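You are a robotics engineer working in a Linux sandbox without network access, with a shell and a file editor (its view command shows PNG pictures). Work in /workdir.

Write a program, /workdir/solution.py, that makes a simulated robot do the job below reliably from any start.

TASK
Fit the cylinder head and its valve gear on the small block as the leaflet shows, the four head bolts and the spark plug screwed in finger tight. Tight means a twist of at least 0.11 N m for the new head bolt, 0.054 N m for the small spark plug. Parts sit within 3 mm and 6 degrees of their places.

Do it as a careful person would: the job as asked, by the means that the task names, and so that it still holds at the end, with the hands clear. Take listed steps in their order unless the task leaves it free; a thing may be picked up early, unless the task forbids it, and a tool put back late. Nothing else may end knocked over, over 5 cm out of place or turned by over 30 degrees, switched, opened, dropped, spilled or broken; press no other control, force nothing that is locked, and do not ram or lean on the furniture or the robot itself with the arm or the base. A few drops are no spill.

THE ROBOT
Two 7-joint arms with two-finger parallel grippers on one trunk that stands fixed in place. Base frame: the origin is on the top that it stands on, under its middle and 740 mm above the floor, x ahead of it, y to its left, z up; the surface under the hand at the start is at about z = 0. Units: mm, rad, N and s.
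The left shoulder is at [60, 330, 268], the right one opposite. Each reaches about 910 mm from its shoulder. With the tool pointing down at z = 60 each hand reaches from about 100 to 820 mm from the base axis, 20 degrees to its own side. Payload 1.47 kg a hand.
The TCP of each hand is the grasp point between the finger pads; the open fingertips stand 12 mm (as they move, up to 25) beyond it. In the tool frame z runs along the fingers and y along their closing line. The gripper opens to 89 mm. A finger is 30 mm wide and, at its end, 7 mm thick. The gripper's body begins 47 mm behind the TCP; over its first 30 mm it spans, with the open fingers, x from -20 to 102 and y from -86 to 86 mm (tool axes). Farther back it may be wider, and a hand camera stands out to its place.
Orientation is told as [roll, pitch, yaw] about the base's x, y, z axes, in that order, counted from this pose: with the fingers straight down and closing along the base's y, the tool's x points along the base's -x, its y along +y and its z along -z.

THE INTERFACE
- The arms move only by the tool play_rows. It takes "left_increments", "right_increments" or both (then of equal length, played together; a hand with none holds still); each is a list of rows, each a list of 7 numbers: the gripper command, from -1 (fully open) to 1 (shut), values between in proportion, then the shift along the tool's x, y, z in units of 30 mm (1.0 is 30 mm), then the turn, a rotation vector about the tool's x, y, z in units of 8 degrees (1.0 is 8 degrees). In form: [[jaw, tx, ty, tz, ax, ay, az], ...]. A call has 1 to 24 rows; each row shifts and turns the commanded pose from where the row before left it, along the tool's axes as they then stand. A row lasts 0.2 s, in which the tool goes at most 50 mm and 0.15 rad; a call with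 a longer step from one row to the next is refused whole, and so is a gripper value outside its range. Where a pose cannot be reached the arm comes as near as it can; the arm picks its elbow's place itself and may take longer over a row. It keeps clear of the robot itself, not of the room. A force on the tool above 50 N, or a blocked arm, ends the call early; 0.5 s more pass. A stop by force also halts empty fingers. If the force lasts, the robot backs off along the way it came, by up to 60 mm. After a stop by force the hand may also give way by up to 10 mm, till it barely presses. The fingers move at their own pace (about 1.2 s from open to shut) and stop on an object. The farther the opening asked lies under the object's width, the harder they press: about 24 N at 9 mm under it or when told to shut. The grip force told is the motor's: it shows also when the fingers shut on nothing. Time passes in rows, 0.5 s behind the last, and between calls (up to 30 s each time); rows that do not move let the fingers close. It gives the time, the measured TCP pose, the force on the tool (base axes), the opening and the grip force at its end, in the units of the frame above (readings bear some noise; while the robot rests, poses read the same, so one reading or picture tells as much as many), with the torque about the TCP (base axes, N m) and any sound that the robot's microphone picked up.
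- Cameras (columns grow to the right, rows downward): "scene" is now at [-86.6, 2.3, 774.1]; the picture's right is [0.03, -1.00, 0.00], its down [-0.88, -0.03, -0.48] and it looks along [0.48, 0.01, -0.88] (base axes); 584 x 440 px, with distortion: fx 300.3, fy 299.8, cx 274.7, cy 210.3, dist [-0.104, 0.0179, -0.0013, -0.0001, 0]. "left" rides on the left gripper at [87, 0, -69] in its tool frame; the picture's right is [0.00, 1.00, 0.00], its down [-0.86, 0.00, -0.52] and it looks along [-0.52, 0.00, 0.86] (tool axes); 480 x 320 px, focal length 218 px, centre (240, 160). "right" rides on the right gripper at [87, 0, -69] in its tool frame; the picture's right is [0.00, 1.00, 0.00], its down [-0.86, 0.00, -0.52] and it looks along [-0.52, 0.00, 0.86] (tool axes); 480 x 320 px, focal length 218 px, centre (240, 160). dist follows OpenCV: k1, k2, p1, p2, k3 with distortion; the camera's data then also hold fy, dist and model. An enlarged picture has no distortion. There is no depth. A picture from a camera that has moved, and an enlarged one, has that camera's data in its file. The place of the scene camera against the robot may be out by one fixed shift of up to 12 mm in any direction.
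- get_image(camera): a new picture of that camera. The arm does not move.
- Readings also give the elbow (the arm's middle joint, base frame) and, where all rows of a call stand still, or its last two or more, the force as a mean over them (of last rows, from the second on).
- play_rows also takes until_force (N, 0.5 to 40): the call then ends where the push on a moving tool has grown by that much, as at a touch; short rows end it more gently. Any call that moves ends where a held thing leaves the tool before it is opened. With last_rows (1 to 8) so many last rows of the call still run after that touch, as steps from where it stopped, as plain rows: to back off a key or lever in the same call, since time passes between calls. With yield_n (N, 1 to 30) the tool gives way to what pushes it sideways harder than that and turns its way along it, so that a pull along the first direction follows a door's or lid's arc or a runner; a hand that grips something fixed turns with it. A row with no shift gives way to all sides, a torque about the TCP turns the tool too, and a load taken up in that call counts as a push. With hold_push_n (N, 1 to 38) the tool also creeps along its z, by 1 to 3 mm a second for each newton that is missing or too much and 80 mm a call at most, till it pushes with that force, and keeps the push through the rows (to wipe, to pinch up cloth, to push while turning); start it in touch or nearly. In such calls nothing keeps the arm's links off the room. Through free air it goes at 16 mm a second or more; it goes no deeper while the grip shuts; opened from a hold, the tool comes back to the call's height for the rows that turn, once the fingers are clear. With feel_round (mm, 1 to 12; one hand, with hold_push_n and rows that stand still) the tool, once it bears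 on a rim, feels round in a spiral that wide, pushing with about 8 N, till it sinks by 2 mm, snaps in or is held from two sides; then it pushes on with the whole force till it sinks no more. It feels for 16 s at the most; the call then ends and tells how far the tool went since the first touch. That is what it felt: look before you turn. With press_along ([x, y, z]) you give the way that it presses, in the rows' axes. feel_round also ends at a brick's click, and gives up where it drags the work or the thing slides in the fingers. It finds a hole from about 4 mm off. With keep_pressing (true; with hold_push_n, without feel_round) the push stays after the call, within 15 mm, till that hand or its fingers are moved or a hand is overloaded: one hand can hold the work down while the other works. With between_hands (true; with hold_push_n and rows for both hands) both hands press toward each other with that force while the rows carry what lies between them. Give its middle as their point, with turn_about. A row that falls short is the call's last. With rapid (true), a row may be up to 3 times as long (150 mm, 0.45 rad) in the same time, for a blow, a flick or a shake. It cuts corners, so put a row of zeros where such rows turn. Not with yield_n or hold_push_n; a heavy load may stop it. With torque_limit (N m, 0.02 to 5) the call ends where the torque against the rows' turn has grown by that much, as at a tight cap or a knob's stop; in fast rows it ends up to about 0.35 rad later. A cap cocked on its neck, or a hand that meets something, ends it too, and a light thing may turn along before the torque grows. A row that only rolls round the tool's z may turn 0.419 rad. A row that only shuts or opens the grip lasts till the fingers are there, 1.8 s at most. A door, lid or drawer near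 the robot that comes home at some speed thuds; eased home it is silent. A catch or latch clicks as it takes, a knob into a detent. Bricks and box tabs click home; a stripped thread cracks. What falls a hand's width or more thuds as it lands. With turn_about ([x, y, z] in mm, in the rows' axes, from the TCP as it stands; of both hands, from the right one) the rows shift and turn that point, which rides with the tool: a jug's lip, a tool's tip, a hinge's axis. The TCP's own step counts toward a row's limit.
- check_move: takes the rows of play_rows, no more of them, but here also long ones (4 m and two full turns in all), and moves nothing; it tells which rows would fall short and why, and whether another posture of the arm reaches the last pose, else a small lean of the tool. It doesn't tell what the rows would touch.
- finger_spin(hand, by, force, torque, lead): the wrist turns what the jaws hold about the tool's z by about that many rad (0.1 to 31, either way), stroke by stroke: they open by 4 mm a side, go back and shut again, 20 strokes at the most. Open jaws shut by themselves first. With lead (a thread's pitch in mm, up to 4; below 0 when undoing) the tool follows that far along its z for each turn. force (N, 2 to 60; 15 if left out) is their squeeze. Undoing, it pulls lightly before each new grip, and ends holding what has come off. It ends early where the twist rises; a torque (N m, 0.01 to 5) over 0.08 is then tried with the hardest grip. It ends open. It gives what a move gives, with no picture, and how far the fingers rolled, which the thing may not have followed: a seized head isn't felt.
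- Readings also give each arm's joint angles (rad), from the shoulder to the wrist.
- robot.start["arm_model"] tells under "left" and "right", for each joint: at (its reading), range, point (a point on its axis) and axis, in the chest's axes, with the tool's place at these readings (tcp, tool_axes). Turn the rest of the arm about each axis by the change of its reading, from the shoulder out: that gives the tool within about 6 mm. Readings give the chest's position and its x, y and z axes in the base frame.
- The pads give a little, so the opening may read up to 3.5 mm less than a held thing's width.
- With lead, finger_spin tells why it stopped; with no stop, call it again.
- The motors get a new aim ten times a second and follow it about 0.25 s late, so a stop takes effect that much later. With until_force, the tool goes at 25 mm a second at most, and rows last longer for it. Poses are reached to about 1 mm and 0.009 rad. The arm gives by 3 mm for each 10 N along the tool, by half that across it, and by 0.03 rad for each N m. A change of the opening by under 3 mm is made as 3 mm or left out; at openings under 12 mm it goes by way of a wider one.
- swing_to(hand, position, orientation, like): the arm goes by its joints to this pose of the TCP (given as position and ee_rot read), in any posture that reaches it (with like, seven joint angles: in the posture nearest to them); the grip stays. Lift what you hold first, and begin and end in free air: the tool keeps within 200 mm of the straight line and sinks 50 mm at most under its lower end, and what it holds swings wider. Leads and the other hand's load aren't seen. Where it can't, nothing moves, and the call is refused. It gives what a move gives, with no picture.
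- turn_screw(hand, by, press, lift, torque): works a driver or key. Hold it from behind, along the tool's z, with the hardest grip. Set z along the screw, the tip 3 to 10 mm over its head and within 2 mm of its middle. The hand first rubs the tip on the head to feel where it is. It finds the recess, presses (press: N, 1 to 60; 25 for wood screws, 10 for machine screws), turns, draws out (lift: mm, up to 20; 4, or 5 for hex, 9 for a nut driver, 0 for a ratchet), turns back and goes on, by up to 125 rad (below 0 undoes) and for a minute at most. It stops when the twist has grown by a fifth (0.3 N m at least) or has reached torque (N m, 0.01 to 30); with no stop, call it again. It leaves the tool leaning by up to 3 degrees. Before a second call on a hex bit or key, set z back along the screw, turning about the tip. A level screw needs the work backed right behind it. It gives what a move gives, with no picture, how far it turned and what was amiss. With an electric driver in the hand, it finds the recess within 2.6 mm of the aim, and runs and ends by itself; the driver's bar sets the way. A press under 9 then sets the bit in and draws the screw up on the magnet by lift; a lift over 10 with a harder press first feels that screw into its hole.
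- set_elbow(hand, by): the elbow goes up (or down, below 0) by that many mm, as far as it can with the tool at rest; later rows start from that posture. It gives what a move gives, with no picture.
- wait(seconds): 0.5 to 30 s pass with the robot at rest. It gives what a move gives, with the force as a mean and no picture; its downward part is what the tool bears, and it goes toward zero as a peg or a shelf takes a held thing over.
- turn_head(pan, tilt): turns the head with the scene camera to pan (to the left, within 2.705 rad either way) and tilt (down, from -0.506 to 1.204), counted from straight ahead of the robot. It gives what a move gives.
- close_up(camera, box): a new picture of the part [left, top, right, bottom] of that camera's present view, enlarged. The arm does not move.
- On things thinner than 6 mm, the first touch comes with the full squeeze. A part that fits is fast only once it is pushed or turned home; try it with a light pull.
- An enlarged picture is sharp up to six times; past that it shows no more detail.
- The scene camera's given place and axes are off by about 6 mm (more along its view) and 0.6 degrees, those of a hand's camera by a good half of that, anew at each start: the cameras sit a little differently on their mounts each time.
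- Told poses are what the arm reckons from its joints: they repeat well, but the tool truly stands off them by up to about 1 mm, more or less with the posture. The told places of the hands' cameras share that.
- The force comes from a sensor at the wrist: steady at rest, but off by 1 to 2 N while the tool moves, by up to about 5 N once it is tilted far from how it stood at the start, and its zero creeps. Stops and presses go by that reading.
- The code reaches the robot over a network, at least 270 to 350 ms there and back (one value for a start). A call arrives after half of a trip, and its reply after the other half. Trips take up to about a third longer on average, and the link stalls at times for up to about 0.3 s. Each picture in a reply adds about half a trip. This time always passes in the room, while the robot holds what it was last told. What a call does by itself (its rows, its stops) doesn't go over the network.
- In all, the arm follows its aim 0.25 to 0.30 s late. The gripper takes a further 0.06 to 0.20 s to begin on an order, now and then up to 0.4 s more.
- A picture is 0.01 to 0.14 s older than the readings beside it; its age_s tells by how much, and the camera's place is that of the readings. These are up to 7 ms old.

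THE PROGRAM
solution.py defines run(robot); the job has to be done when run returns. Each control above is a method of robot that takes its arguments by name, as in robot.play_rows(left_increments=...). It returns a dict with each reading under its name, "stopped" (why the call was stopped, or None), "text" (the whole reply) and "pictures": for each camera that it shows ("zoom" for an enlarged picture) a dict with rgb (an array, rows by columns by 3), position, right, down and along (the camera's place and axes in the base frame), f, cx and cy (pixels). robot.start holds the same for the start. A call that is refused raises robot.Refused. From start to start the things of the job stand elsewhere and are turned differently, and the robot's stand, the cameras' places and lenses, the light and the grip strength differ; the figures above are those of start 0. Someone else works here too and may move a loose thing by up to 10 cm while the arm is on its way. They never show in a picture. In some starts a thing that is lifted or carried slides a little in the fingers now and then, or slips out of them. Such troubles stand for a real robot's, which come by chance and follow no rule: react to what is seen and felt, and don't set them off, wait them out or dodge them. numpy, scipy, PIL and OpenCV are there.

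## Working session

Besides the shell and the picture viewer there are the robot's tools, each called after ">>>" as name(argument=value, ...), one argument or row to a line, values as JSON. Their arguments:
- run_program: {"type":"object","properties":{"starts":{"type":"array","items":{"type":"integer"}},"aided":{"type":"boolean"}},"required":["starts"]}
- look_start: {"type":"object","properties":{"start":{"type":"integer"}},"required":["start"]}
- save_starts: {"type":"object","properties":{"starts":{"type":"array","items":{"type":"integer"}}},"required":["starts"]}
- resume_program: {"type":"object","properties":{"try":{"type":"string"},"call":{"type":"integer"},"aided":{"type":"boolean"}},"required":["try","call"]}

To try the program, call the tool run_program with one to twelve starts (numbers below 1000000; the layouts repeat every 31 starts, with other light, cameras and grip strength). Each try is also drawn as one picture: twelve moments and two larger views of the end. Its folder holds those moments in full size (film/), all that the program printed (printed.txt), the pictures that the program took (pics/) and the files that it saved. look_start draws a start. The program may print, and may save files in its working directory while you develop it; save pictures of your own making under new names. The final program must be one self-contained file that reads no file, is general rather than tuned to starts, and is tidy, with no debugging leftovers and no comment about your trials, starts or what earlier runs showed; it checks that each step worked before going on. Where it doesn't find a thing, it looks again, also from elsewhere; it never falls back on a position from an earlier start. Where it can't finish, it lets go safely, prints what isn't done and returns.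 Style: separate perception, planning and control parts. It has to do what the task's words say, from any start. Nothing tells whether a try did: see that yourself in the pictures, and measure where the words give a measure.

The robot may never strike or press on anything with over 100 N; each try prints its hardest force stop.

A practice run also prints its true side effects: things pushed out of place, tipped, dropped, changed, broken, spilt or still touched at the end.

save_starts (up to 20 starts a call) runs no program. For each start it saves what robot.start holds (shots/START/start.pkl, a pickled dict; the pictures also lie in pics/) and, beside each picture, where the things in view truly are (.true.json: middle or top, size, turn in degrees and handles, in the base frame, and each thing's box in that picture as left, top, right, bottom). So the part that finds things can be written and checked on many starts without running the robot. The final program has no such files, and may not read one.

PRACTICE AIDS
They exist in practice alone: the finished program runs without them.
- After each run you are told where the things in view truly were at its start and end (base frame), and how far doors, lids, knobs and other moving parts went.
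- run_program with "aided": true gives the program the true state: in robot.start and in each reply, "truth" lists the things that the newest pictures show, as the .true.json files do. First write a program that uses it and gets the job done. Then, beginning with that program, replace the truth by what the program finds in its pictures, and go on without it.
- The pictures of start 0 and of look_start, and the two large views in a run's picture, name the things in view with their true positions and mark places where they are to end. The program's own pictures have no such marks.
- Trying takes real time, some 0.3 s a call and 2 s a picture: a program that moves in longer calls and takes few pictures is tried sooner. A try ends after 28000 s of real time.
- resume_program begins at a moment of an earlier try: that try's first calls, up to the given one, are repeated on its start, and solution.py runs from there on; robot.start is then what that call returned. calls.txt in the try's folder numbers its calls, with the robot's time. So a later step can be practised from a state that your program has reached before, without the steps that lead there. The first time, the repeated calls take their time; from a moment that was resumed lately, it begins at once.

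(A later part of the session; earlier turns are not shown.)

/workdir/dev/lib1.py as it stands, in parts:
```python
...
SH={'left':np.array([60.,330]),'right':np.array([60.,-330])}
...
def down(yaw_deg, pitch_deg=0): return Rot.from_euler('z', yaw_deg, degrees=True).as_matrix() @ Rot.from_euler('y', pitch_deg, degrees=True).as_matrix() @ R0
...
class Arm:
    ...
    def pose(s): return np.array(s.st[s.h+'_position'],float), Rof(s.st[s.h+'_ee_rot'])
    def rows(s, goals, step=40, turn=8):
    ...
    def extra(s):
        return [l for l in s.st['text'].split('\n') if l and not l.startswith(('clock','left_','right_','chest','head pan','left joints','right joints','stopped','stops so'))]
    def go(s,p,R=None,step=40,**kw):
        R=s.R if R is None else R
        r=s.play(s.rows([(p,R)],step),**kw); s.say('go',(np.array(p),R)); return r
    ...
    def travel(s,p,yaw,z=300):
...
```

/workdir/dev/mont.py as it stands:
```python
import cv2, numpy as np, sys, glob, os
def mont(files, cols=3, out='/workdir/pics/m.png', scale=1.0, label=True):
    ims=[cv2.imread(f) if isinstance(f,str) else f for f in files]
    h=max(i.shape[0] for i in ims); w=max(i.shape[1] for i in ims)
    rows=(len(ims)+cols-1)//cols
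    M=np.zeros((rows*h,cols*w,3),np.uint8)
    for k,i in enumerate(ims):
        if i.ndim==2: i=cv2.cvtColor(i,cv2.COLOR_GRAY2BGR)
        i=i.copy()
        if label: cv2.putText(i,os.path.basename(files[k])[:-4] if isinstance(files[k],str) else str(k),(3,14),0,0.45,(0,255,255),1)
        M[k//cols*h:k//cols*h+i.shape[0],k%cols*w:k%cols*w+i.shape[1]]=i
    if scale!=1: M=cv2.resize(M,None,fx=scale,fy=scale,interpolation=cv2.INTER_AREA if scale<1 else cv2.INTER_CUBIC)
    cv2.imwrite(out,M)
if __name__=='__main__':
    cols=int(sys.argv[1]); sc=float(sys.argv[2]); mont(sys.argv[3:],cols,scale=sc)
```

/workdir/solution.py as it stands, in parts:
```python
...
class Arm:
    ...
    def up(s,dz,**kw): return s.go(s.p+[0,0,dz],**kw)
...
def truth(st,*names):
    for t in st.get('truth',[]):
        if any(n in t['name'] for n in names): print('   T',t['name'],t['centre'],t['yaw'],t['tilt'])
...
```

View /workdir/pics/m.png

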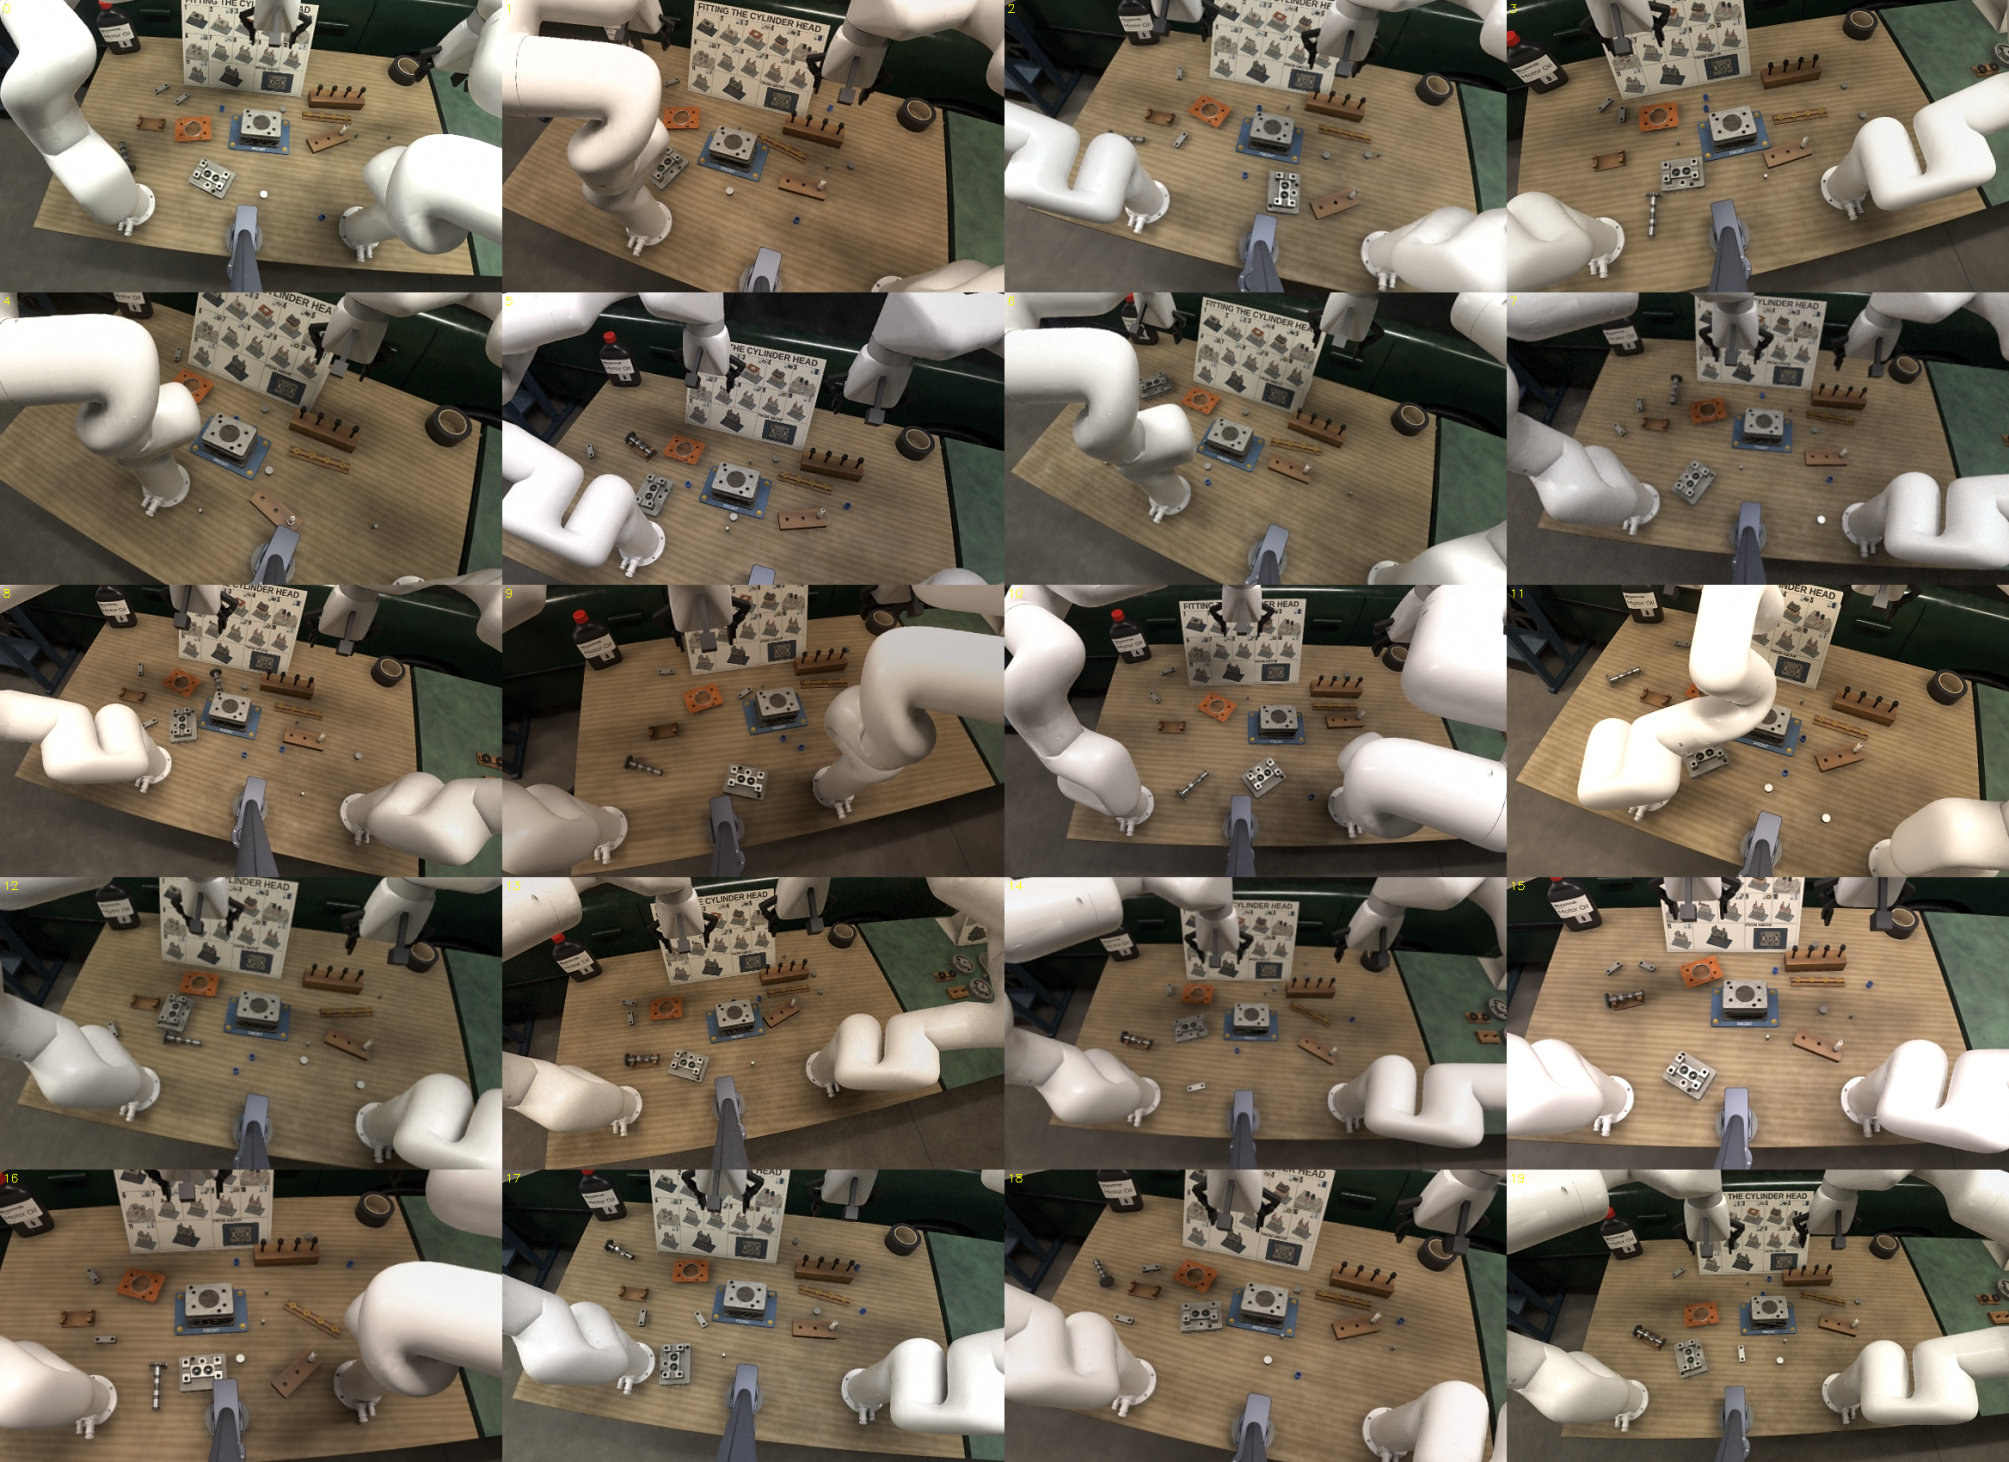

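```bash
mkdir -p /workdir/src; cd /workdir; cat runs/011_start0/pics/139_zoom.json; echo; cat > src/a_geometry.py <<'EOF'
"""Fits the cylinder head and its valve gear on the block.

The file has five parts: geometry, the kit, perception, planning, control, and the job that ties
them together. Lengths are in mm and angles in degrees unless a name says otherwise.
"""
import copy
from dataclasses import dataclass, field

import cv2
import numpy as np
from scipy import ndimage
from scipy.optimize import least_squares
from scipy.spatial.transform import Rotation


# ----------------------------------------------------------------------------------------------
# Geometry
# ----------------------------------------------------------------------------------------------

X, Y, Z = np.eye(3)
TOOL_DOWN = np.diag([-1.0, 1.0, -1.0])


def rotation(axis, angle):
    return Rotation.from_rotvec(np.radians(angle) * np.asarray(axis, float)).as_matrix()


def heading(angle):
    return np.array([np.cos(np.radians(angle)), np.sin(np.radians(angle)), 0.0])


def bearing(vector):
    return float(np.degrees(np.arctan2(vector[1], vector[0])))


def wrap(angle, period=360.0):
    return (angle + period / 2) % period - period / 2


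def unit(vectors):
    return vectors / np.maximum(np.linalg.norm(vectors, axis=-1, keepdims=True), 1e-9)


def apart(a, b):
    """Level distance between two points."""
    return float(np.hypot(a[0] - b[0], a[1] - b[1]))


class Pose:
    """A rigid placement: origin p and axes R (columns)."""

    def __init__(self, p=(0, 0, 0), R=None):
        self.p = np.array(p, float)
        self.R = np.eye(3) if R is None else np.array(R, float)

    @classmethod
    def level(cls, p, yaw=0.0):
        return cls(p, rotation(Z, yaw))

    @classmethod
    def tool(cls, p, yaw):
        """A tool that points straight down."""
        return cls(p, rotation(Z, yaw) @ TOOL_DOWN)

    def __call__(self, points):
        return np.asarray(points, float) @ self.R.T + self.p

    def __matmul__(self, other):
        return Pose(self(other.p), self.R @ other.R)

    def inverse(self):
        return Pose(-self.R.T @ self.p, self.R.T)

    def shifted(self, by):
        return Pose(self.p + by, self.R)

    def turned(self, axis, angle, about=None):
        about, turn = self.p if about is None else about, rotation(axis, angle)
        return Pose(about + turn @ (self.p - about), turn @ self.R)

    def turn_to(self, other):
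        """Rotation vector in degrees, in the outer axes, that takes these axes to the other's."""
        return np.degrees(Rotation.from_matrix(other.R @ self.R.T).as_rotvec())

    @property
    def tilt(self):
        """Angle between the own z and the vertical line."""
        return float(np.degrees(np.arccos(min(1.0, abs(self.R[2, 2])))))

    @property
    def yaw(self):
        """Yaw of a part, or of a tool, once its lean is taken out."""
        R = self.R @ TOOL_DOWN if self.R[2, 2] < 0 else self.R
        return bearing([R[0, 0] + R[1, 1], R[1, 0] - R[0, 1]])
EOF
cat > dev/e14.py <<'EOF'
def run(robot):
    st=dict(robot.start); L=Arm(robot,'left',st); Rr=Arm(robot,'right',st)
    def show(a): print('   ',a.h,st[a.h+'_position'],st[a.h+'_ee_rot'],st[a.h+'_joint angles'],st[a.h+'_elbow'],st['clock'])
    for a,s in ((L,1),(Rr,-1)):
        show(a)
        a.go([350,a.p[1],420]); show(a)
        az=65*s
        P=[*(SH[a.h]+330*np.array([np.cos(np.radians(az)),np.sin(np.radians(az))])),420]
        try:
            r=robot.swing_to(hand=a.h,position=[float(x) for x in P],orientation=[0,0,float(np.radians((az+360)%360-180))],like=[-s*np.radians(az),-0.5,0,2,0,1.3,0]); st.update(r); print(r['text'][:100], a.extra())
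        except robot.Refused as e: print('refused',e)
        show(a); a.p,a.R=a.pose()
    robot.get_image(camera='scene')
    a=L
    def chk(a,goals):
        p,R=a.p,a.R; rows=[]
        for g,G in goals:
            rows.append([a.jaw]+list(R.T@(np.array(g)-p)/30)+list(np.degrees(Rot.from_matrix(R.T@G).as_rotvec())/8)); p,R=np.array(g,float),G
        r=robot.check_move(**{a.h+'_increments':[[float(x) for x in q] for q in rows]}); return r
    a.travel([400,330,370],180); show(a)
    for z in (30,130,250,370):
        for rad,yaw in ((110,180),(110,90),(110,30),(900,180)):
            rs=np.linspace(340,rad,22)
            r=chk(a,[([400,330,z],down(180)),([400,330,z],down(yaw))]+[([60+x,330,z],down(yaw)) for x in rs])
            print(z,yaw,'r(row)=340+(row-3)*%.1f'%(rs[1]-rs[0]),r['text'][:330])
    print({k:v for k,v in r.items() if k!='text'})
    for yaw in (180,90):
        r=chk(a,[([300,50,370],down(180)),([300,50,45],down(yaw))]+[([300-12*i,50,45],down(yaw)) for i in range(22)]); print('pole',yaw,r['text'][:400])
    # what happens to the commanded pose when it falls short
    a.go([950,330,370]); show(a); a.go([500,330,370]); show(a)
EOF
cat dev/lib1.py dev/e14.py > solution.py; sed -i 's/a.go(\[950,330,370\]); show(a); a.go(\[500,330,370\]); show(a)/a.go([400,330,600]); a.go([400,330,1100]); show(a); a.go([400,330,700]); show(a)/' solution.py
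```

```text
{"position": [159.9, -260.5, 260.7], "right": [0.7083, 0.706, -0.0017], "down": [0.6053, -0.6061, 0.516], "along": [0.3633, -0.3665, -0.8565], "f": 515.6, "cx": 238.8, "cy": 340.9, "age_s": 0.022}
```

>>> run_program(
  starts=[12],
  aided=true,
)

```text
start 12: the program ran to its end; ended at 30 s after 27 calls; force stops 0; side effects: none; picture: runs/017_start12/film.png
truly, at the start (base frame, mm): head dowel middle [483.0, 124.0, 12.0], turned 155.0 degrees; head dowel middle [460.0, -3.0, 12.0], turned 159.0 degrees; head gasket middle [403.0, 294.0, 15.0], turned -102.0 degrees; small cylinder head middle [192.0, 217.0, 23.0], turned 133.0 degrees; valve spring middle [215.0, -9.0, 11.0], turned 147.0 degrees; bucket tappet middle [160.0, 24.0, 8.0], turned -121.0 degrees; valve spring middle [334.0, -34.0, 11.0], turned -160.0 degrees; bucket tappet middle [125.0, -141.0, 8.0], turned -160.0 degrees; short camshaft middle [384.0, 583.0, 17.0], turned -39.0 degrees; camshaft cap middle [577.0, 456.0, 7.0], turned 4.0 degrees; head washer middle [414.0, -73.0, 16.0], turned -93.0 degrees; head washer middle [412.0, -115.0, 16.0], turned -93.0 degrees; head washer middle [410.0, -157.0, 16.0], turned -93.0 degrees; head washer middle [408.0, -199.0, 16.0], turned -93.0 degrees; new head bolt middle [495.0, -121.0, 49.0], turned -93.0 degrees; new head bolt middle [492.0, -169.0, 49.0], turned -76.0 degrees
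truly, at the end (base frame, mm): head dowel middle [483.0, 124.0, 12.0], turned 155.0 degrees; head gasket middle [403.0, 294.0, 15.0], turned -102.0 degrees; small cylinder head middle [192.0, 217.0, 23.0], turned 133.0 degrees; valve spring middle [215.0, -9.0, 11.0], turned 147.0 degrees; bucket tappet middle [160.0, 24.0, 8.0], turned -121.0 degrees; valve spring middle [334.0, -34.0, 11.0], turned -160.0 degrees; bucket tappet middle [125.0, -141.0, 8.0], turned -160.0 degrees; short camshaft middle [384.0, 583.0, 17.0], turned -39.0 degrees; camshaft cap middle [577.0, 456.0, 7.0], turned 4.0 degrees; camshaft cap middle [241.0, 345.0, 7.0], turned 107.0 degrees; head washer middle [414.0, -73.0, 16.0], turned -93.0 degrees; head washer middle [412.0, -115.0, 16.0], turned -93.0 degrees; head washer middle [410.0, -157.0, 16.0], turned -93.0 degrees; head washer middle [408.0, -199.0, 16.0], turned -93.0 degrees; new head bolt middle [495.0, -121.0, 49.0], turned -93.0 degrees; new head bolt middle [492.0, -169.0, 49.0], turned -76.0 degrees
 'foot_top_z': [0.0, 22.0]}, {'name': 'bucket tappet', 'centre': [125.0, -141.0, 8.0], 'size': [22.0, 22.0, 16.0], 'yaw': -160.0, 'tilt': 0, 'foot_top_z': [0.0, 17.0]}, {'name': 'short camshaft', 'centre': [384.0, 583.0, 17.0], 'size': [110.0, 46.0, 46.0], 'yaw': -39.0, 'tilt': 10, 'foot_top_z': [-15.0, 49.0]}, {'name': 'camshaft cap', 'centre': [577.0, 456.0, 7.0], 'size': [18.0, 56.0, 14.0], 'yaw': 4.0, 'tilt': 0, 'foot_top_z': [0.0, 14.0]}, {'name': 'camshaft cap', 'centre': [241.0, 345.0, 7.0], 'size': [18.0, 56.0, 14.0], 'yaw': 107.0, 'tilt': 0, 'foot_top_z': [0.0, 14.0]}, {'name': 'head washer', 'centre': [414.0, -73.0, 16.0], 'size': [18.0, 18.0, 3.0], 'yaw': -93.0, 'tilt': 0, 'foot_top_z': [14.0, 17.0]}, {'name': 'head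 washer', 'centre': [412.0, -115.0, 16.0], 'size': [18.0, 18.0, 3.0], 'yaw': -93.0, 'tilt': 0, 'foot_top_z': [14.0, 17.0]}, {'name': 'head washer', 'centre': [410.0, -157.0, 16.0], 'size': [18.0, 18.0, 3.0], 'yaw': -93.0, 'tilt': 0, 'foot_top_z': [14.0, 17.0]}, {'name': 'head washer', 'centre': [408.0, -199.0, 16.0], 'size': [18.0, 18.0, 3.0], 'yaw': -93.0, 'tilt': 0, 'foot_top_z': [14.0, 17.0]}, {'name': 'new head bolt', 'centre': [495.0, -121.0, 49.0], 'size': [18.0, 18.0, 85.0], 'yaw': -93.0, 'tilt': 0, 'foot_top_z': [6.0, 91.0]}], 'pictures': {}}
pole 180 left hand would fall short: row 23, 24 (row 23: the arm would meet the robot's body; short by 12.0 mm and 0.0 rad; no clear posture reaches the last pose from here)
pole 90 left hand would fall short: row 21, 22, 23, 24 (row 21: the arm would meet the robot's body; short by 12.0 mm and 0.0 rad; no clear posture reaches the last pose from here; it does with the tool turned by [-0.367, 0.367, 0.0] rad about the base axes)
  24.9 l go [398.6 329.4 600.8] err [-1.4 -0.6  0.8] [-0.  -0.4 -0.2] F [-0.3, 0.4, 0.0] T [-0.05, -0.04, 0.0] w 88.8 0.0  []
  26.2 l go [399.  329.4 614.5] err [  -1.    -0.6 -485.5] [-0.  -0.2 -0.2] F [0.1, 0.3, -0.3] T [-0.05, 0.01, 0.0] w 88.8 0.1  ['left hand out of reach, approached as far as the arm can: row 1 (row 1: the arm is stretched; short by 25.0 mm and 0.0 rad)']
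    left [399.0, 329.4, 614.5] [0.0, 0.003, 3.138] [-0.305, 0.244, 0.618, 0.429, -0.237, 2.496, 0.103] [176.9, 334.8, 542.1] 26.2
  29.5 l go [398.5 328.8 214.5] err [  -1.5   -1.2 -485.5] [ 0.   0.  -0.1] F [-0.5, 0.0, 0.7] T [-0.01, -0.07, -0.01] w 88.8 0.0  []
    left [398.5, 328.8, 214.5] [0.0, 0.0, 3.14] [-0.545, -0.496, 0.494, 2.492, 0.255, 1.107, -0.222] [-11.0, 258.1, 548.1] 29.5
```

```bash
cd /workdir; head -c 3800 runs/016_start12/printed.txt
```

```text
head: cannot open 'runs/016_start12/printed.txt' for reading: No such file or directory
```

```bash
cd /workdir; cut -c1-260 runs/017_start12/printed.txt | head -34; ls runs/017_start12/pics
```

```text
    left [516.9, 353.5, 271.2] [-0.004, 0.001, -0.002] [1.23, 1.117, -1.962, 1.895, 1.009, 1.759, 2.33] [191.0, 106.1, 413.8] 0.0
   1.9 l go [349.9 353.7 420.5] err [-0.1  0.2  0.5] [-0.  -0.2  0. ] F [0.0, 0.0, 0.3] T [0.01, 0.0, 0.0] w 88.8 0.1  []
    left [349.9, 353.7, 420.5] [-0.004, -0.003, -0.002] [1.484, 1.061, -2.496, 1.927, 0.649, 2.075, 2.185] [111.9, 98.1, 448.1] 1.9
clock: 6.4
left_position: [199.7, 629.1, 419.6]
left_ee_rot: [0.0, 0.0, -2.005]
left_force: [0.2, 0. []
    left [199.7, 629.1, 419.6] [0.0, 0.0, -2.005] [-1.134, -0.447, 0.0, 1.916, 0.0, 1.67, 0.002] [27.1, 258.1, 555.1] 6.4
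    right [495.1, -79.6, 363.3] [0.0, 0.0, -0.002] [0.162, 0.098, 0.386, 1.545, -0.037, 1.504, -2.592] [132.9, -298.0, 555.1] 6.4
   8.3 r go [349.6 -79.7 420. ] err [-0.4 -0.1  0. ] [ 0.1 -0.1  0. ] F [-0.2, 0.0, 0.5] T [0.0, -0.03, 0.0] w 88.8 0.1  []
    right [349.6, -79.7, 420.0] [0.002, -0.002, -0.002] [0.211, -0.307, 0.394, 1.773, 0.117, 1.649, -2.543] [13.9, -319.1, 561.8] 8.3
clock: 12.2
left_position: [199.8, 629.1, 419.7]
left_ee_rot: [0.0, 0.002, -2.005]
left_force: [0.1, []
    right [199.6, -629.1, 419.9] [0.002, 0.0, 2.007] [-1.124, -0.445, -0.007, 1.915, -0.005, 1.672, 0.005] [25.9, -259.0, 555.1] 12.2
  16.1 l travel [399.3 329.4 370.1] err [-0.7 -0.6  0.1] [-0.  -0.1 -0.2] F [-0.1, 0.4, 0.4] T [-0.05, -0.01, 0.0] w 88.8 0.1  []
    left [399.3, 329.4, 370.1] [0.0, 0.002, 3.138] [-0.634, -0.529, 0.454, 2.065, 0.223, 1.559, -0.239] [-12.9, 248.1, 545.1] 16.1
30 180 r(row)=340+(row-3)*-11.0 left hand would fall short: row 19, 20, 21, 22, 23, 24 (row 19: joint 4 at its end (1 is at the shoulder); short by 12.0 mm and 0.0 rad; no clear posture reaches the last pose from here; it does with the tool turned by [0.0, 0.2
30 90 r(row)=340+(row-3)*-11.0 left hand would fall short: row 19, 20, 21, 22, 23, 24 (row 19: joint 4 at its end (1 is at the shoulder); short by 12.0 mm and 0.0 rad; no clear posture reaches the last pose from here)
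30 30 r(row)=340+(row-3)*-11.0 left hand would fall short: row 19, 20, 21, 22, 23, 24 (row 19: joint 4 at its end (1 is at the shoulder); short by 11.0 mm and 0.0 rad; no clear posture reaches the last pose from here)
30 180 r(row)=340+(row-3)*26.7 left hand would fall short: row 18, 19, 20, 21, 22, 23, 24 (row 18: the arm is stretched; short by 15.0 mm and 0.0 rad; no clear posture reaches the last pose from here)
130 180 r(row)=340+(row-3)*-11.0 left hand would fall short: row 23, 24 (row 23: the arm would meet the robot's body; short by 11.0 mm and 0.0 rad; no clear posture reaches the last pose from here; it does with the tool turned by [-0.192, 0.192, 0.0] rad about
130 90 r(row)=340+(row-3)*-11.0 left hand would fall short: row 20, 21, 22, 23, 24 (row 20: the arm would meet the robot's body; short by 4.0 mm and 0.0 rad; no clear posture reaches the last pose from here)
130 30 r(row)=340+(row-3)*-11.0 left hand would fall short: row 21, 22, 23, 24 (row 21: the arm would meet the robot's body; short by 7.0 mm and 0.0 rad; no clear posture reaches the last pose from here; it does with the tool turned by [0.14, 0.506, 0.0] rad a
130 180 r(row)=340+(row-3)*26.7 left hand would fall short: row 18, 19, 20, 21, 22, 23, 24 (row 18: the arm is stretched; short by 24.0 mm and 0.0 rad; no clear posture reaches the last pose from here)
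250 180 r(row)=340+(row-3)*-11.0 every row is in reach
250 90 r(row)=340+(row-3)*-11.0 left hand would fall short: row 22, 23, 24 (row 22: the arm would meet the robot's body; short by 4.0 mm and 0.0 rad; no clear posture reaches the last pose from here)
250 30 r(row)=340+(row-3)*-11.0 every row is in reach
250 180 r(row)=340+(row-3)*26.7 left hand would fall short: row 16, 17, 18, 19, 20, 21, 22, 23, 24 (row 16: the arm is stretched; short by 3.0 mm and 0.0 rad; no clear posture reaches the last pose from here)
370 180 r(row)=340+(row-3)*-11.0 every row is in reach
370 90 r(row)=340+(row-3)*-11.0 every row is in reach
370 30 r(row)=340+(row-3)*-11.0 every row is in reach
370 180 r(row)=340+(row-3)*26.7 left hand would fall short: row 14, 15, 16, 17, 18, 19, 20, 21, 22, 23, 24 (row 14: the arm is stretched; short by 10.0 mm and 0.0 rad; no clear posture reaches the last pose from here)
000_left.json
000_left.png
000_right.json
000_right.png
000_scene.json
000_scene.png
007_scene.json
007_scene.png
```

```bash
cd /workdir; cat > src/c1_view.py <<'EOF'


# ----------------------------------------------------------------------------------------------
# Perception: pictures
# ----------------------------------------------------------------------------------------------

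class View:
    """A picture with its pinhole camera. `mount` corrects the camera's told place."""

    def __init__(self, picture, side, tool, mount):
        self.rgb, self.f = picture['rgb'], picture['f']
        self.centre = np.array([picture['cx'], picture['cy']]) - 0.5
        self.told = Pose(picture['position'], np.transpose([picture[k] for k in ('right', 'down', 'along')]))
        self.side, self.tool = side, tool
        self.camera = self.told @ mount
        self._features = {}

    def remounted(self, mount):
        view = copy.copy(self)
        view.camera = self.told @ mount
        return view

    def project(self, points):
        q = (np.asarray(points, float) - self.camera.p) @ self.camera.R
        return self.centre + self.f * q[..., :2] / np.maximum(q[..., 2:], 1.0)

    def ground(self, pixels, z):
        """The points at height z that are seen at these pixels."""
        slope = (np.asarray(pixels, float) - self.centre) / self.f
        rays = np.concatenate([slope, np.ones_like(slope[..., :1])], -1) @ self.camera.R.T
        return self.camera.p + rays * (z - self.camera.p[2]) / rays[..., 2:]

    def scale(self, point):
        """Pixels per mm at a point."""
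        return self.f / float((point - self.camera.p) @ self.camera.R[:, 2])

    def inside(self, pixels, margin=2.0):
        height, width = self.rgb.shape[:2]
        return ((pixels >= margin) & (pixels <= [width - 1 - margin, height - 1 - margin])).all(-1)

    def shows(self, point, radius=0.0):
        return bool(self.inside(self.project(point), 2 + radius * self.scale(point)))

    def features(self, blur):
        """Logarithmic brightness, red against blue, and red and blue against green."""
        if blur not in self._features:
            red, green, blue = cv2.split(np.log(cv2.GaussianBlur(self.rgb.astype(np.float32), (0, 0), blur) + 6))
            self._features[blur] = cv2.merge([(red + green + blue) / 3, red - blue, (red + blue) / 2 - green])
        return self._features[blur]
EOF
cat > src/e_control.py <<'EOF'


# ----------------------------------------------------------------------------------------------
# Control
# ----------------------------------------------------------------------------------------------

class Arm:
    """Moves one arm to poses in the base frame and takes pictures with its camera."""

    ROW_MM, ROW_DEGREES, ROWS_PER_CALL = 30.0, 8.0, 24

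    def __init__(self, robot, side, readings):
        self.robot, self.side, self.readings = robot, side, readings
        self.aim = self.pose
        self.jaw = self._jaw_for(self.width)
        self.mount = Pose()

    # Readings

    def _reading(self, name):
        return self.readings[f'{self.side}_{name}']

    @property
    def pose(self):
        axes = Rotation.from_euler('xyz', self._reading('ee_rot')).as_matrix() @ TOOL_DOWN
        return Pose(self._reading('position'), axes)

    @property
    def width(self):
        return self._reading('grip_width')

    @property
    def force(self):
        return np.array(self._reading('force'), float)

    @property
    def twist(self):
        """The wrist's turn from the middle of its range."""
        last_joint = np.degrees(self._reading('joint angles')[6]) * SIDE_SIGN[self.side]
        twist = wrist_twist(self.side, self.pose)
        return twist + 360 * round((last_joint - twist) / 360)

    # Rows

    @staticmethod
    def _jaw_for(width):
        return float(np.clip(1 - 2 * width / FULL_OPENING, -1, 1))

    def _rows(self, goals, step, turn):
        """Rows through the goals, rounded as the robot rounds them, each with the pose it ends at."""
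        rows, at = [], self.aim
        for goal in goals:
            start, spin = at, at.turn_to(goal)
            count = int(np.ceil(max(np.linalg.norm(goal.p - start.p) / step, np.linalg.norm(spin) / turn, 1)))
            for share in np.arange(1, count + 1) / count:
                wanted = Pose(start.p + share * (goal.p - start.p), rotation(spin, share) @ start.R)
                shift = (at.R.T @ (wanted.p - at.p)).round(1)
                angles = (at.R.T @ at.turn_to(wanted)).round(1)
                at = at @ Pose(shift, rotation(angles, 1))
                row = [self.jaw, *(shift / self.ROW_MM), *(angles / self.ROW_DEGREES)]
                rows.append(([float(value) for value in row], at))
        return rows

    def _play(self, rows, **options):
        reply = self.robot.play_rows(**{f'{self.side}_increments': rows}, **options)
        self.readings.update(reply)
        return reply

    def _still(self, count, **options):
        return self._play([[self.jaw] + [0.0] * 6] * count, **options)

    def _anchor(self):
        """Keeps the reckoned aim within the arm's known play of the measured pose."""
        pose = self.pose
        spin = np.clip(pose.turn_to(self.aim), -0.25, 0.25)
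        self.aim = Pose(pose.p + np.clip(self.aim.p - pose.p, -0.5, 0.5), rotation(spin, 1) @ pose.R)

    # Moves

    def can_reach(self, goals):
        for thin in range(1, len(goals) + 1):
            rows = [row for row, _ in self._rows(goals[::-thin][::-1], 600, 120)]
            if len(rows) <= self.ROWS_PER_CALL:
                break
        reply = self.robot.check_move(**{f'{self.side}_increments': rows})
        return 'fall short' not in reply['text']

    def move(self, *goals, step=45.0, turn=8.3, **guard):
        """Goes through the goals. Tells whether it got to the last one."""
        rows = self._rows(goals, step, turn)
        for first in range(0, len(rows), self.ROWS_PER_CALL):
            batch = rows[first:first + self.ROWS_PER_CALL]
            reply = self._play([row for row, _ in batch], **guard)
            if reply['stopped'] or 'out of reach' in reply['text']:
                self.aim = self.pose
                return False
            self.aim = batch[-1][1]
        self._anchor()
        return True

    def settle(self, goal):
        """Goes to a goal nearby in free air and corrects what is left of the error."""
        for _ in range(3):
            if np.abs(goal.p - self.pose.p).max() < 0.55 and np.abs(self.pose.turn_to(goal)).max() < 0.3:
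                break
            self.move(goal)

    def rise(self, by, **options):
        return self.move(self.aim.shifted(by * Z), **options)

    def press(self, force, seconds, **options):
        """Creeps along the tool until it pushes with this force."""
        reply = self._still(int(np.clip(seconds / 0.2, 2, self.ROWS_PER_CALL)), hold_push_n=force, **options)
        self.aim = self.pose
        return reply

    def grip(self, width):
        self.jaw = self._jaw_for(width)
        self._still(1)

    def swing(self, goal):
        """Goes by the joints to a goal, into the plain posture with the elbow up."""
        azimuth = bearing(goal.p - SHOULDER[self.side])
        like = [-SIDE_SIGN[self.side] * np.radians(azimuth), -0.4, 0.0, 1.9, 0.0, 1.6, 0.0]
        self.readings.update(self.robot.swing_to(
            hand=self.side, position=goal.p.tolist(), orientation=[0.0, 0.0, float(np.radians(goal.yaw))],
            like=[float(angle) for angle in like]))
        self.aim = self.pose

    # Pictures

    def picture(self, box, tiles=1):
        """An enlarged view of a box (left, top, width) of the camera's picture, put together from tiles."""
        left, top, width = box
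        wide = 3 * int(np.ceil(width / tiles / 3))
        high = wide * 2 // 3
        left, top = int(np.clip(left, 0, 480 - tiles * wide)), int(np.clip(top, 0, 320 - tiles * high))
        grid = []
        for row in range(tiles):
            corners = [(left + column * wide, top + row * high) for column in range(tiles)]
            replies = [self.robot.close_up(camera=self.side, box=[x, y, x + wide, y + high]) for x, y in corners]
            grid.append([reply['pictures']['zoom'] for reply in replies])
            self.readings.update(replies[-1])
        whole = dict(grid[0][0], rgb=np.vstack([np.hstack([tile['rgb'] for tile in line]) for line in grid]))
        return View(whole, self.side, self.pose, self.mount)

    def picture_of(self, point, radius, tiles=1):
        """An enlarged view of the ball with this radius round a point."""
        q = (self.pose @ HAND_CAMERA @ self.mount).inverse()(point)
        half = float(np.clip(HAND_FOCAL * radius * np.linalg.norm(q) / q[2] ** 2, 27 * tiles, 159 // tiles * tiles))
        column, row = np.array([240, 160]) + HAND_FOCAL * q[:2] / q[2]
        return self.picture((column - 1.5 * half, row - half, 3 * half - 2 * tiles), tiles)
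EOF
cat > src/b0_robot.py <<'EOF'


# ----------------------------------------------------------------------------------------------
# What is known beforehand: the robot and the kit
# ----------------------------------------------------------------------------------------------

SIDE_SIGN = {'left': 1, 'right': -1}
SHOULDER = {side: np.array([60.0, 330.0 * sign, 0.0]) for side, sign in SIDE_SIGN.items()}
FULL_OPENING = 88.7
HAND_FOCAL = 218.0
HAND_CAMERA = Pose((87, 0, -69), np.transpose([[0, 1, 0], [-0.856, 0, -0.517], [-0.517, 0, 0.856]]))


def fingertip(width):
    """How far the fingertips stand beyond the TCP at this opening; the fingers swing on 55 mm links."""
    return float(np.sqrt(55 ** 2 - (width / 2 - 8.9) ** 2) - 30.04)


def wrist_twist(side, tool):
    """The wrist's turn from the middle of its range, where the camera is on the side away from the shoulder."""
    return wrap(tool.yaw - bearing(tool.p - SHOULDER[side]) - 180)
EOF
cat > dev/x_collect.py <<'EOF'

import pickle
def route(arm, goal, height):
    s=SHOULDER[arm.side]
    def polar(pose,tw): return np.array([bearing(pose.p-s),apart(pose.p,s),tw])
    a=polar(arm.aim,arm.twist); b=polar(goal,wrist_twist(arm.side,goal))
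    n=int(np.ceil(max(1,abs(b[0]-a[0])/8,abs(b[0]+b[2]-a[0]-a[2])/8,abs(b[1]-a[1])/44,abs(np.radians(b[0]-a[0]))*max(a[1],b[1])/40)))
    goals=[Pose([*arm.aim.p[:2],height],arm.aim.R)] if height>arm.aim.p[2]+1 else []
    for i in range(1,n+1):
        az,r,tw=a+(b-a)*i/n
        goals.append(Pose.tool(s+r*heading(az)+height*Z,az+tw+180))
    return goals+[goal]
def park_pose(side):
    az=65*SIDE_SIGN[side]; return Pose.tool(SHOULDER[side]+330*heading(az)+400*Z,az+180)
def run(robot):
    st=dict(robot.start); arms={s:Arm(robot,s,st) for s in SIDE_SIGN}; truth={}
    def note():
        for t in st.get('truth',[]): truth[(t['name'],tuple(t['centre']))]=t
    note()
    for s,a in arms.items():
        a.move(Pose([min(a.aim.p[0],380),a.aim.p[1],400],a.aim.R)); a.swing(park_pose(s))
    views=[]
    for s,ys in (('right',(-450,-120)),('left',(540,210))):
        a=arms[s]
        for y,xs in zip(ys,((220,400,580),(580,400,220))):
            for x in xs:
                g=Pose.tool([x,y,370],180); ok=a.move(*route(a,g,370)); print(s,x,y,ok,(a.pose.p-g.p).round(1),st['clock'])
                views.append(a.picture((102,6,276),2)); note()
        a.move(*route(a,park_pose(s),400))
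    # the plate
    best=(0,None)
    for v in views:
        f=v.features(1.5); m=((f[...,1]<-0.35)&(f[...,0]>3.2)).astype(np.uint8)
        m=cv2.morphologyEx(m,cv2.MORPH_CLOSE,np.ones((9,9)))
        n,lab,stats,_=cv2.connectedComponentsWithStats(m)
        for i in range(1,n):
            if stats[i,4]<2000: continue
            P=v.ground(np.argwhere(lab==i)[:,::-1],6)[:,:2].astype(np.float32); c,wh,ang=cv2.minAreaRect(P)
            sc=1/(1+abs(max(wh)-196)+abs(min(wh)-128))
            if sc>best[0]: best=(sc,c,wh,ang)
    print(best); C=np.array([*best[1],80.]); cal=[]
    for s,a in arms.items():
        az=bearing(C-SHOULDER[s])
        for tw,h,lean in ((-90,170,17),(-90,300,30),(0,170,32),(0,300,12),(90,300,30),(90,170,17)):
            yaw=az+180+tw; R=Pose.tool([0,0,0],yaw).R
            g=Pose(C+h*Z+R[:,0]*h*np.tan(np.radians(lean))-R@HAND_CAMERA.p,R)
            ok=a.move(*route(a,g,max(g.p[2],a.aim.p[2]))); print(s,tw,h,ok,st['clock'])
            cal.append(a.picture_of(C,65)); note()
        cal.append(a.picture_of(C,30)); cal.append(a.picture_of(C,110))
        a.move(*route(a,park_pose(s),400))
    for v in views+cal: v._features={}
    pickle.dump(dict(views=[dict(v.__dict__,told=v.told.__dict__,camera=None,tool=v.tool.__dict__) for v in views],cal=[dict(v.__dict__,told=v.told.__dict__,camera=None,tool=v.tool.__dict__) for v in cal],truth=list(truth.values()),C=C),open('data.pkl','wb'))
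EOF
cat src/a_geometry.py src/b0_robot.py src/c1_view.py src/e_control.py dev/x_collect.py > solution.py; python3 -c "import solution"
```

```text
(no output)
```

>>> run_program(
  starts=[0,1],
  aided=true,
)

```text
start 0: the program ran to its end; ended at 141 s after 100 calls; force stops 0; side effects: none; picture: runs/018_start0/film.png
truly, at the start (base frame, mm): head dowel middle [208.0, -68.0, 12.0], turned 165.0 degrees; head gasket middle [379.0, 169.0, 15.0], turned -101.0 degrees; small cylinder head middle [203.0, 218.0, 23.0], turned -145.0 degrees; valve spring middle [478.0, -379.0, 11.0], turned -134.0 degrees; bucket tappet middle [297.0, -427.0, 8.0], turned 126.0 degrees; valve spring middle [234.0, -126.0, 11.0], turned -9.0 degrees; bucket tappet middle [353.0, -342.0, 8.0], turned -39.0 degrees; short camshaft middle [312.0, 454.0, 17.0], turned 2.0 degrees; camshaft cap middle [494.0, 225.0, 7.0], turned -9.0 degrees; camshaft cap middle [411.0, 307.0, 7.0], turned -21.0 degrees; head washer middle [325.0, -164.0, 16.0], turned -69.0 degrees; head washer middle [340.0, -203.0, 16.0], turned -69.0 degrees; head washer middle [355.0, -242.0, 16.0], turned -69.0 degrees; head washer middle [369.0, -281.0, 16.0], turned -69.0 degrees; new head bolt middle [488.0, -184.0, 49.0], turned -86.0 degrees; new head bolt middle [491.0, -232.0, 49.0], turned -69.0 degrees
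truly, at the end (base frame, mm): head dowel middle [208.0, -68.0, 12.0], turned 165.0 degrees; head gasket middle [379.0, 169.0, 15.0], turned -101.0 degrees; small cylinder head middle [203.0, 218.0, 23.0], turned -145.0 degrees; valve spring middle [478.0, -379.0, 11.0], turned -134.0 degrees; bucket tappet middle [297.0, -427.0, 8.0], turned 126.0 degrees; valve spring middle [234.0, -126.0, 11.0], turned -9.0 degrees; bucket tappet middle [353.0, -342.0, 8.0], turned -39.0 degrees; short camshaft middle [312.0, 454.0, 17.0], turned 2.0 degrees; camshaft cap middle [494.0, 225.0, 7.0], turned -9.0 degrees; camshaft cap middle [411.0, 307.0, 7.0], turned -21.0 degrees; head washer middle [325.0, -164.0, 16.0], turned -69.0 degrees; head washer middle [340.0, -203.0, 16.0], turned -69.0 degrees; head washer middle [355.0, -242.0, 16.0], turned -69.0 degrees; head washer middle [369.0, -281.0, 16.0], turned -69.0 degrees; new head bolt middle [488.0, -184.0, 49.0], turned -86.0 degrees; new head bolt middle [491.0, -232.0, 49.0], turned -69.0 degrees
right 220 -450 True [-1.1  0.3  0.5] 13.0
right 400 -450 True [ 0.7  0.7 -0.3] 17.3
right 580 -450 True [ 0.1  0.6 -1. ] 21.5
right 580 -120 True [-0.9  1.1  0.4] 26.2
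right 400 -120 True [-0.6 -0.7 -0.2] 30.5
right 220 -120 True [-0.6 -0.7  0.6] 34.7
left 220 540 True [ 0.3 -0.9  0.6] 44.3
left 400 540 True [0.9 0.3 0. ] 48.5
left 580 540 True [ 0.6  0.  -0.4] 52.7
left 580 210 True [-0.2 -0.1  0.9] 57.7
left 400 210 True [ 0.4  0.1 -0.1] 61.9
left 220 210 True [-0.2  0.3  0.5] 66.2
(0.13629906930796026, (333.8092956542969, -16.87389373779297), (192.89077758789062, 124.77241516113281), 89.99736785888672)
left -90 170 True 80.9
left -90 300 True 83.8
left 0 170 True 88.2
left 0 300 True 90.6
left 90 300 True 94.5
left 90 170 True 98.1
right -90 170 True 114.6
right -90 300 True 117.6
right 0 170 True 121.9
right 0 300 True 124.3
right 90 300 True 128.2
right 90 170 True 131.0

start 1: the program ran to its end; ended at 142 s after 100 calls; force stops 0; side effects: none; picture: runs/018_start1/film.png
truly, at the start (base frame, mm): head dowel middle [360.0, -341.0, 12.0], turned 115.0 degrees; head dowel middle [368.0, -456.0, 12.0], turned -173.0 degrees; head gasket middle [326.0, 199.0, 15.0], turned -79.0 degrees; small cylinder head middle [166.0, 111.0, 23.0], turned -112.0 degrees; valve spring middle [81.0, -217.0, 11.0], turned 144.0 degrees; bucket tappet middle [132.0, -46.0, 8.0], turned 179.0 degrees; valve spring middle [416.0, 115.0, 11.0], turned 63.0 degrees; bucket tappet middle [436.0, -94.0, 8.0], turned -25.0 degrees; short camshaft middle [204.0, 395.0, 17.0], turned 32.0 degrees; camshaft cap middle [445.0, 260.0, 7.0], turned 51.0 degrees; camshaft cap middle [481.0, 344.0, 7.0], turned 42.0 degrees; head washer middle [425.0, -182.0, 16.0], turned -90.0 degrees; head washer middle [425.0, -224.0, 16.0], turned -90.0 degrees; head washer middle [425.0, -266.0, 16.0], turned -90.0 degrees; head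 washer middle [425.0, -308.0, 16.0], turned -90.0 degrees; new head bolt middle [488.0, -203.0, 49.0], turned -87.0 degrees
truly, at the end (base frame, mm): head dowel middle [360.0, -341.0, 12.0], turned 115.0 degrees; head dowel middle [368.0, -456.0, 12.0], turned -173.0 degrees; head gasket middle [326.0, 199.0, 15.0], turned -79.0 degrees; small cylinder head middle [166.0, 111.0, 23.0], turned -112.0 degrees; valve spring middle [81.0, -217.0, 11.0], turned 144.0 degrees; bucket tappet middle [132.0, -46.0, 8.0], turned 179.0 degrees; valve spring middle [416.0, 115.0, 11.0], turned 63.0 degrees; bucket tappet middle [436.0, -94.0, 8.0], turned -25.0 degrees; short camshaft middle [204.0, 395.0, 17.0], turned 32.0 degrees; camshaft cap middle [445.0, 260.0, 7.0], turned 51.0 degrees; camshaft cap middle [481.0, 344.0, 7.0], turned 42.0 degrees; head washer middle [425.0, -182.0, 16.0], turned -90.0 degrees; head washer middle [425.0, -224.0, 16.0], turned -90.0 degrees; head washer middle [425.0, -266.0, 16.0], turned -90.0 degrees; head washer middle [425.0, -308.0, 16.0], turned -90.0 degrees; new head bolt middle [488.0, -203.0, 49.0], turned -87.0 degrees
right 220 -450 True [ 1.4 -0.4 -0.1] 13.5
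right 400 -450 True [ 0.5 -0.2  0.1] 17.8
right 580 -450 True [ 0.2 -1.6  0. ] 22.1
right 580 -120 True [ 2.  -0.3 -1. ] 27.0
right 400 -120 True [ 0.1  0.2 -0.7] 31.6
right 220 -120 True [-0.2  1.3 -0.6] 36.0
left 220 540 True [ 0.9  0.  -0.8] 45.6
left 400 540 True [ 0.5 -0.5 -1.5] 49.9
left 580 540 True [ 0.4  0.6 -1.4] 54.1
left 580 210 True [ 0.  -0.6 -1.6] 59.0
left 400 210 True [-0.2  0.6  0.7] 63.6
left 220 210 True [-0.5  0.5  1.2] 67.9
(0.02264093972889672, (358.85357666015625, -24.81629180908203), (86.20630645751953, 194.62591552734375), 0.2485620081424713)
left -90 170 True 82.8
left -90 300 True 85.8
left 0 170 True 90.2
left 0 300 True 92.5
left 90 300 True 96.5
left 90 170 True 99.4
right -90 170 True 116.0
right -90 300 True 118.9
right 0 170 True 123.4
right 0 300 True 125.8
right 90 300 True 129.8
right 90 170 True 132.6
```

```bash
cd /workdir; ls runs | tail -3; ls -la runs/*_start1/; du -sh runs/*_start1/; df -h . | tail -1
```

```text
017_start12
018_start0
018_start1
total 30352
drwxr-xr-x  4 agent agent     4096 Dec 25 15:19 .
drwxr-xr-x 19 agent agent     4096 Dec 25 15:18 ..
-rw-r--r--  1 agent agent     1944 Jan  1  1970 calls.txt
-rw-r--r--  1 agent agent 29506755 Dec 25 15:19 data.pkl
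drwxr-xr-x  2 agent agent     4096 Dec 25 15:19 film
-rw-r--r--  1 agent agent  1529360 Jan  1  1970 film.png
drwxr-xr-x  2 agent agent     4096 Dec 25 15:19 pics
-rw-r--r--  1 agent agent      893 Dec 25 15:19 printed.txt
-rw-r--r--  1 agent agent    15466 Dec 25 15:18 solution.py
47M	runs/018_start1/
/dev/vda        252G  1.7G   80G   3% /
```

```bash
cd /workdir; cat > dev/data.py <<'EOF'
import sys,pickle,glob,os,importlib.util,numpy as np,cv2
sys.path.insert(0,'/workdir/dev')
from mont import mont
def build(tail=None,out='/workdir/dev/S.py'):
    src=''.join(open(f).read() for f in sorted(glob.glob('/workdir/src/*.py')))
    if tail: src+=open(tail).read()
    open(out,'w').write(src)
if __name__=='__main__':
    build(sys.argv[1] if len(sys.argv)>1 else None,'/workdir/solution.py'); sys.exit()
build()
import S
def mkview(d):
    v=S.View.__new__(S.View); v.__dict__.update(d); v._features={}
    v.told=S.Pose(**d['told']); v.tool=S.Pose(**d['tool']); v.camera=v.told if d.get('camera') is None else S.Pose(**d['camera']); return v
def load(start):
    f=sorted(glob.glob(f'/workdir/runs/*_start{start}/data.pkl'))[-1]; d=pickle.load(open(f,'rb'))
    for k in ('views','cal'): d[k]=[mkview(x) for x in d[k]]
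    d['dir']=os.path.dirname(f); return d
def bgr(v): return np.ascontiguousarray(v.rgb[:,:,::-1])
EOF
python3 - <<'EOF'
import sys; sys.path.insert(0,'/workdir/dev')
from data import *
d=load(1); V=d['views']
mont([bgr(V[i]) for i in (0,5,11,6,1,4,10,7,2,3,9,8)],4,scale=0.5)
for t in d['truth']: print(t['name'][-8:],t['centre'],end='; ')
EOF
```

```text
ad dowel [360.0, -341.0, 12.0]; ad dowel [368.0, -456.0, 12.0]; d gasket [326.0, 199.0, 15.0]; der head [166.0, 111.0, 23.0]; e spring [81.0, -217.0, 11.0]; t tappet [132.0, -46.0, 8.0]; e spring [416.0, 115.0, 11.0]; t tappet [436.0, -94.0, 8.0]; camshaft [204.0, 395.0, 17.0]; haft cap [445.0, 260.0, 7.0]; haft cap [481.0, 344.0, 7.0]; d washer [425.0, -182.0, 16.0]; d washer [425.0, -224.0, 16.0]; d washer [425.0, -266.0, 16.0]; d washer [425.0, -308.0, 16.0]; ead bolt [488.0, -203.0, 49.0]; 
```

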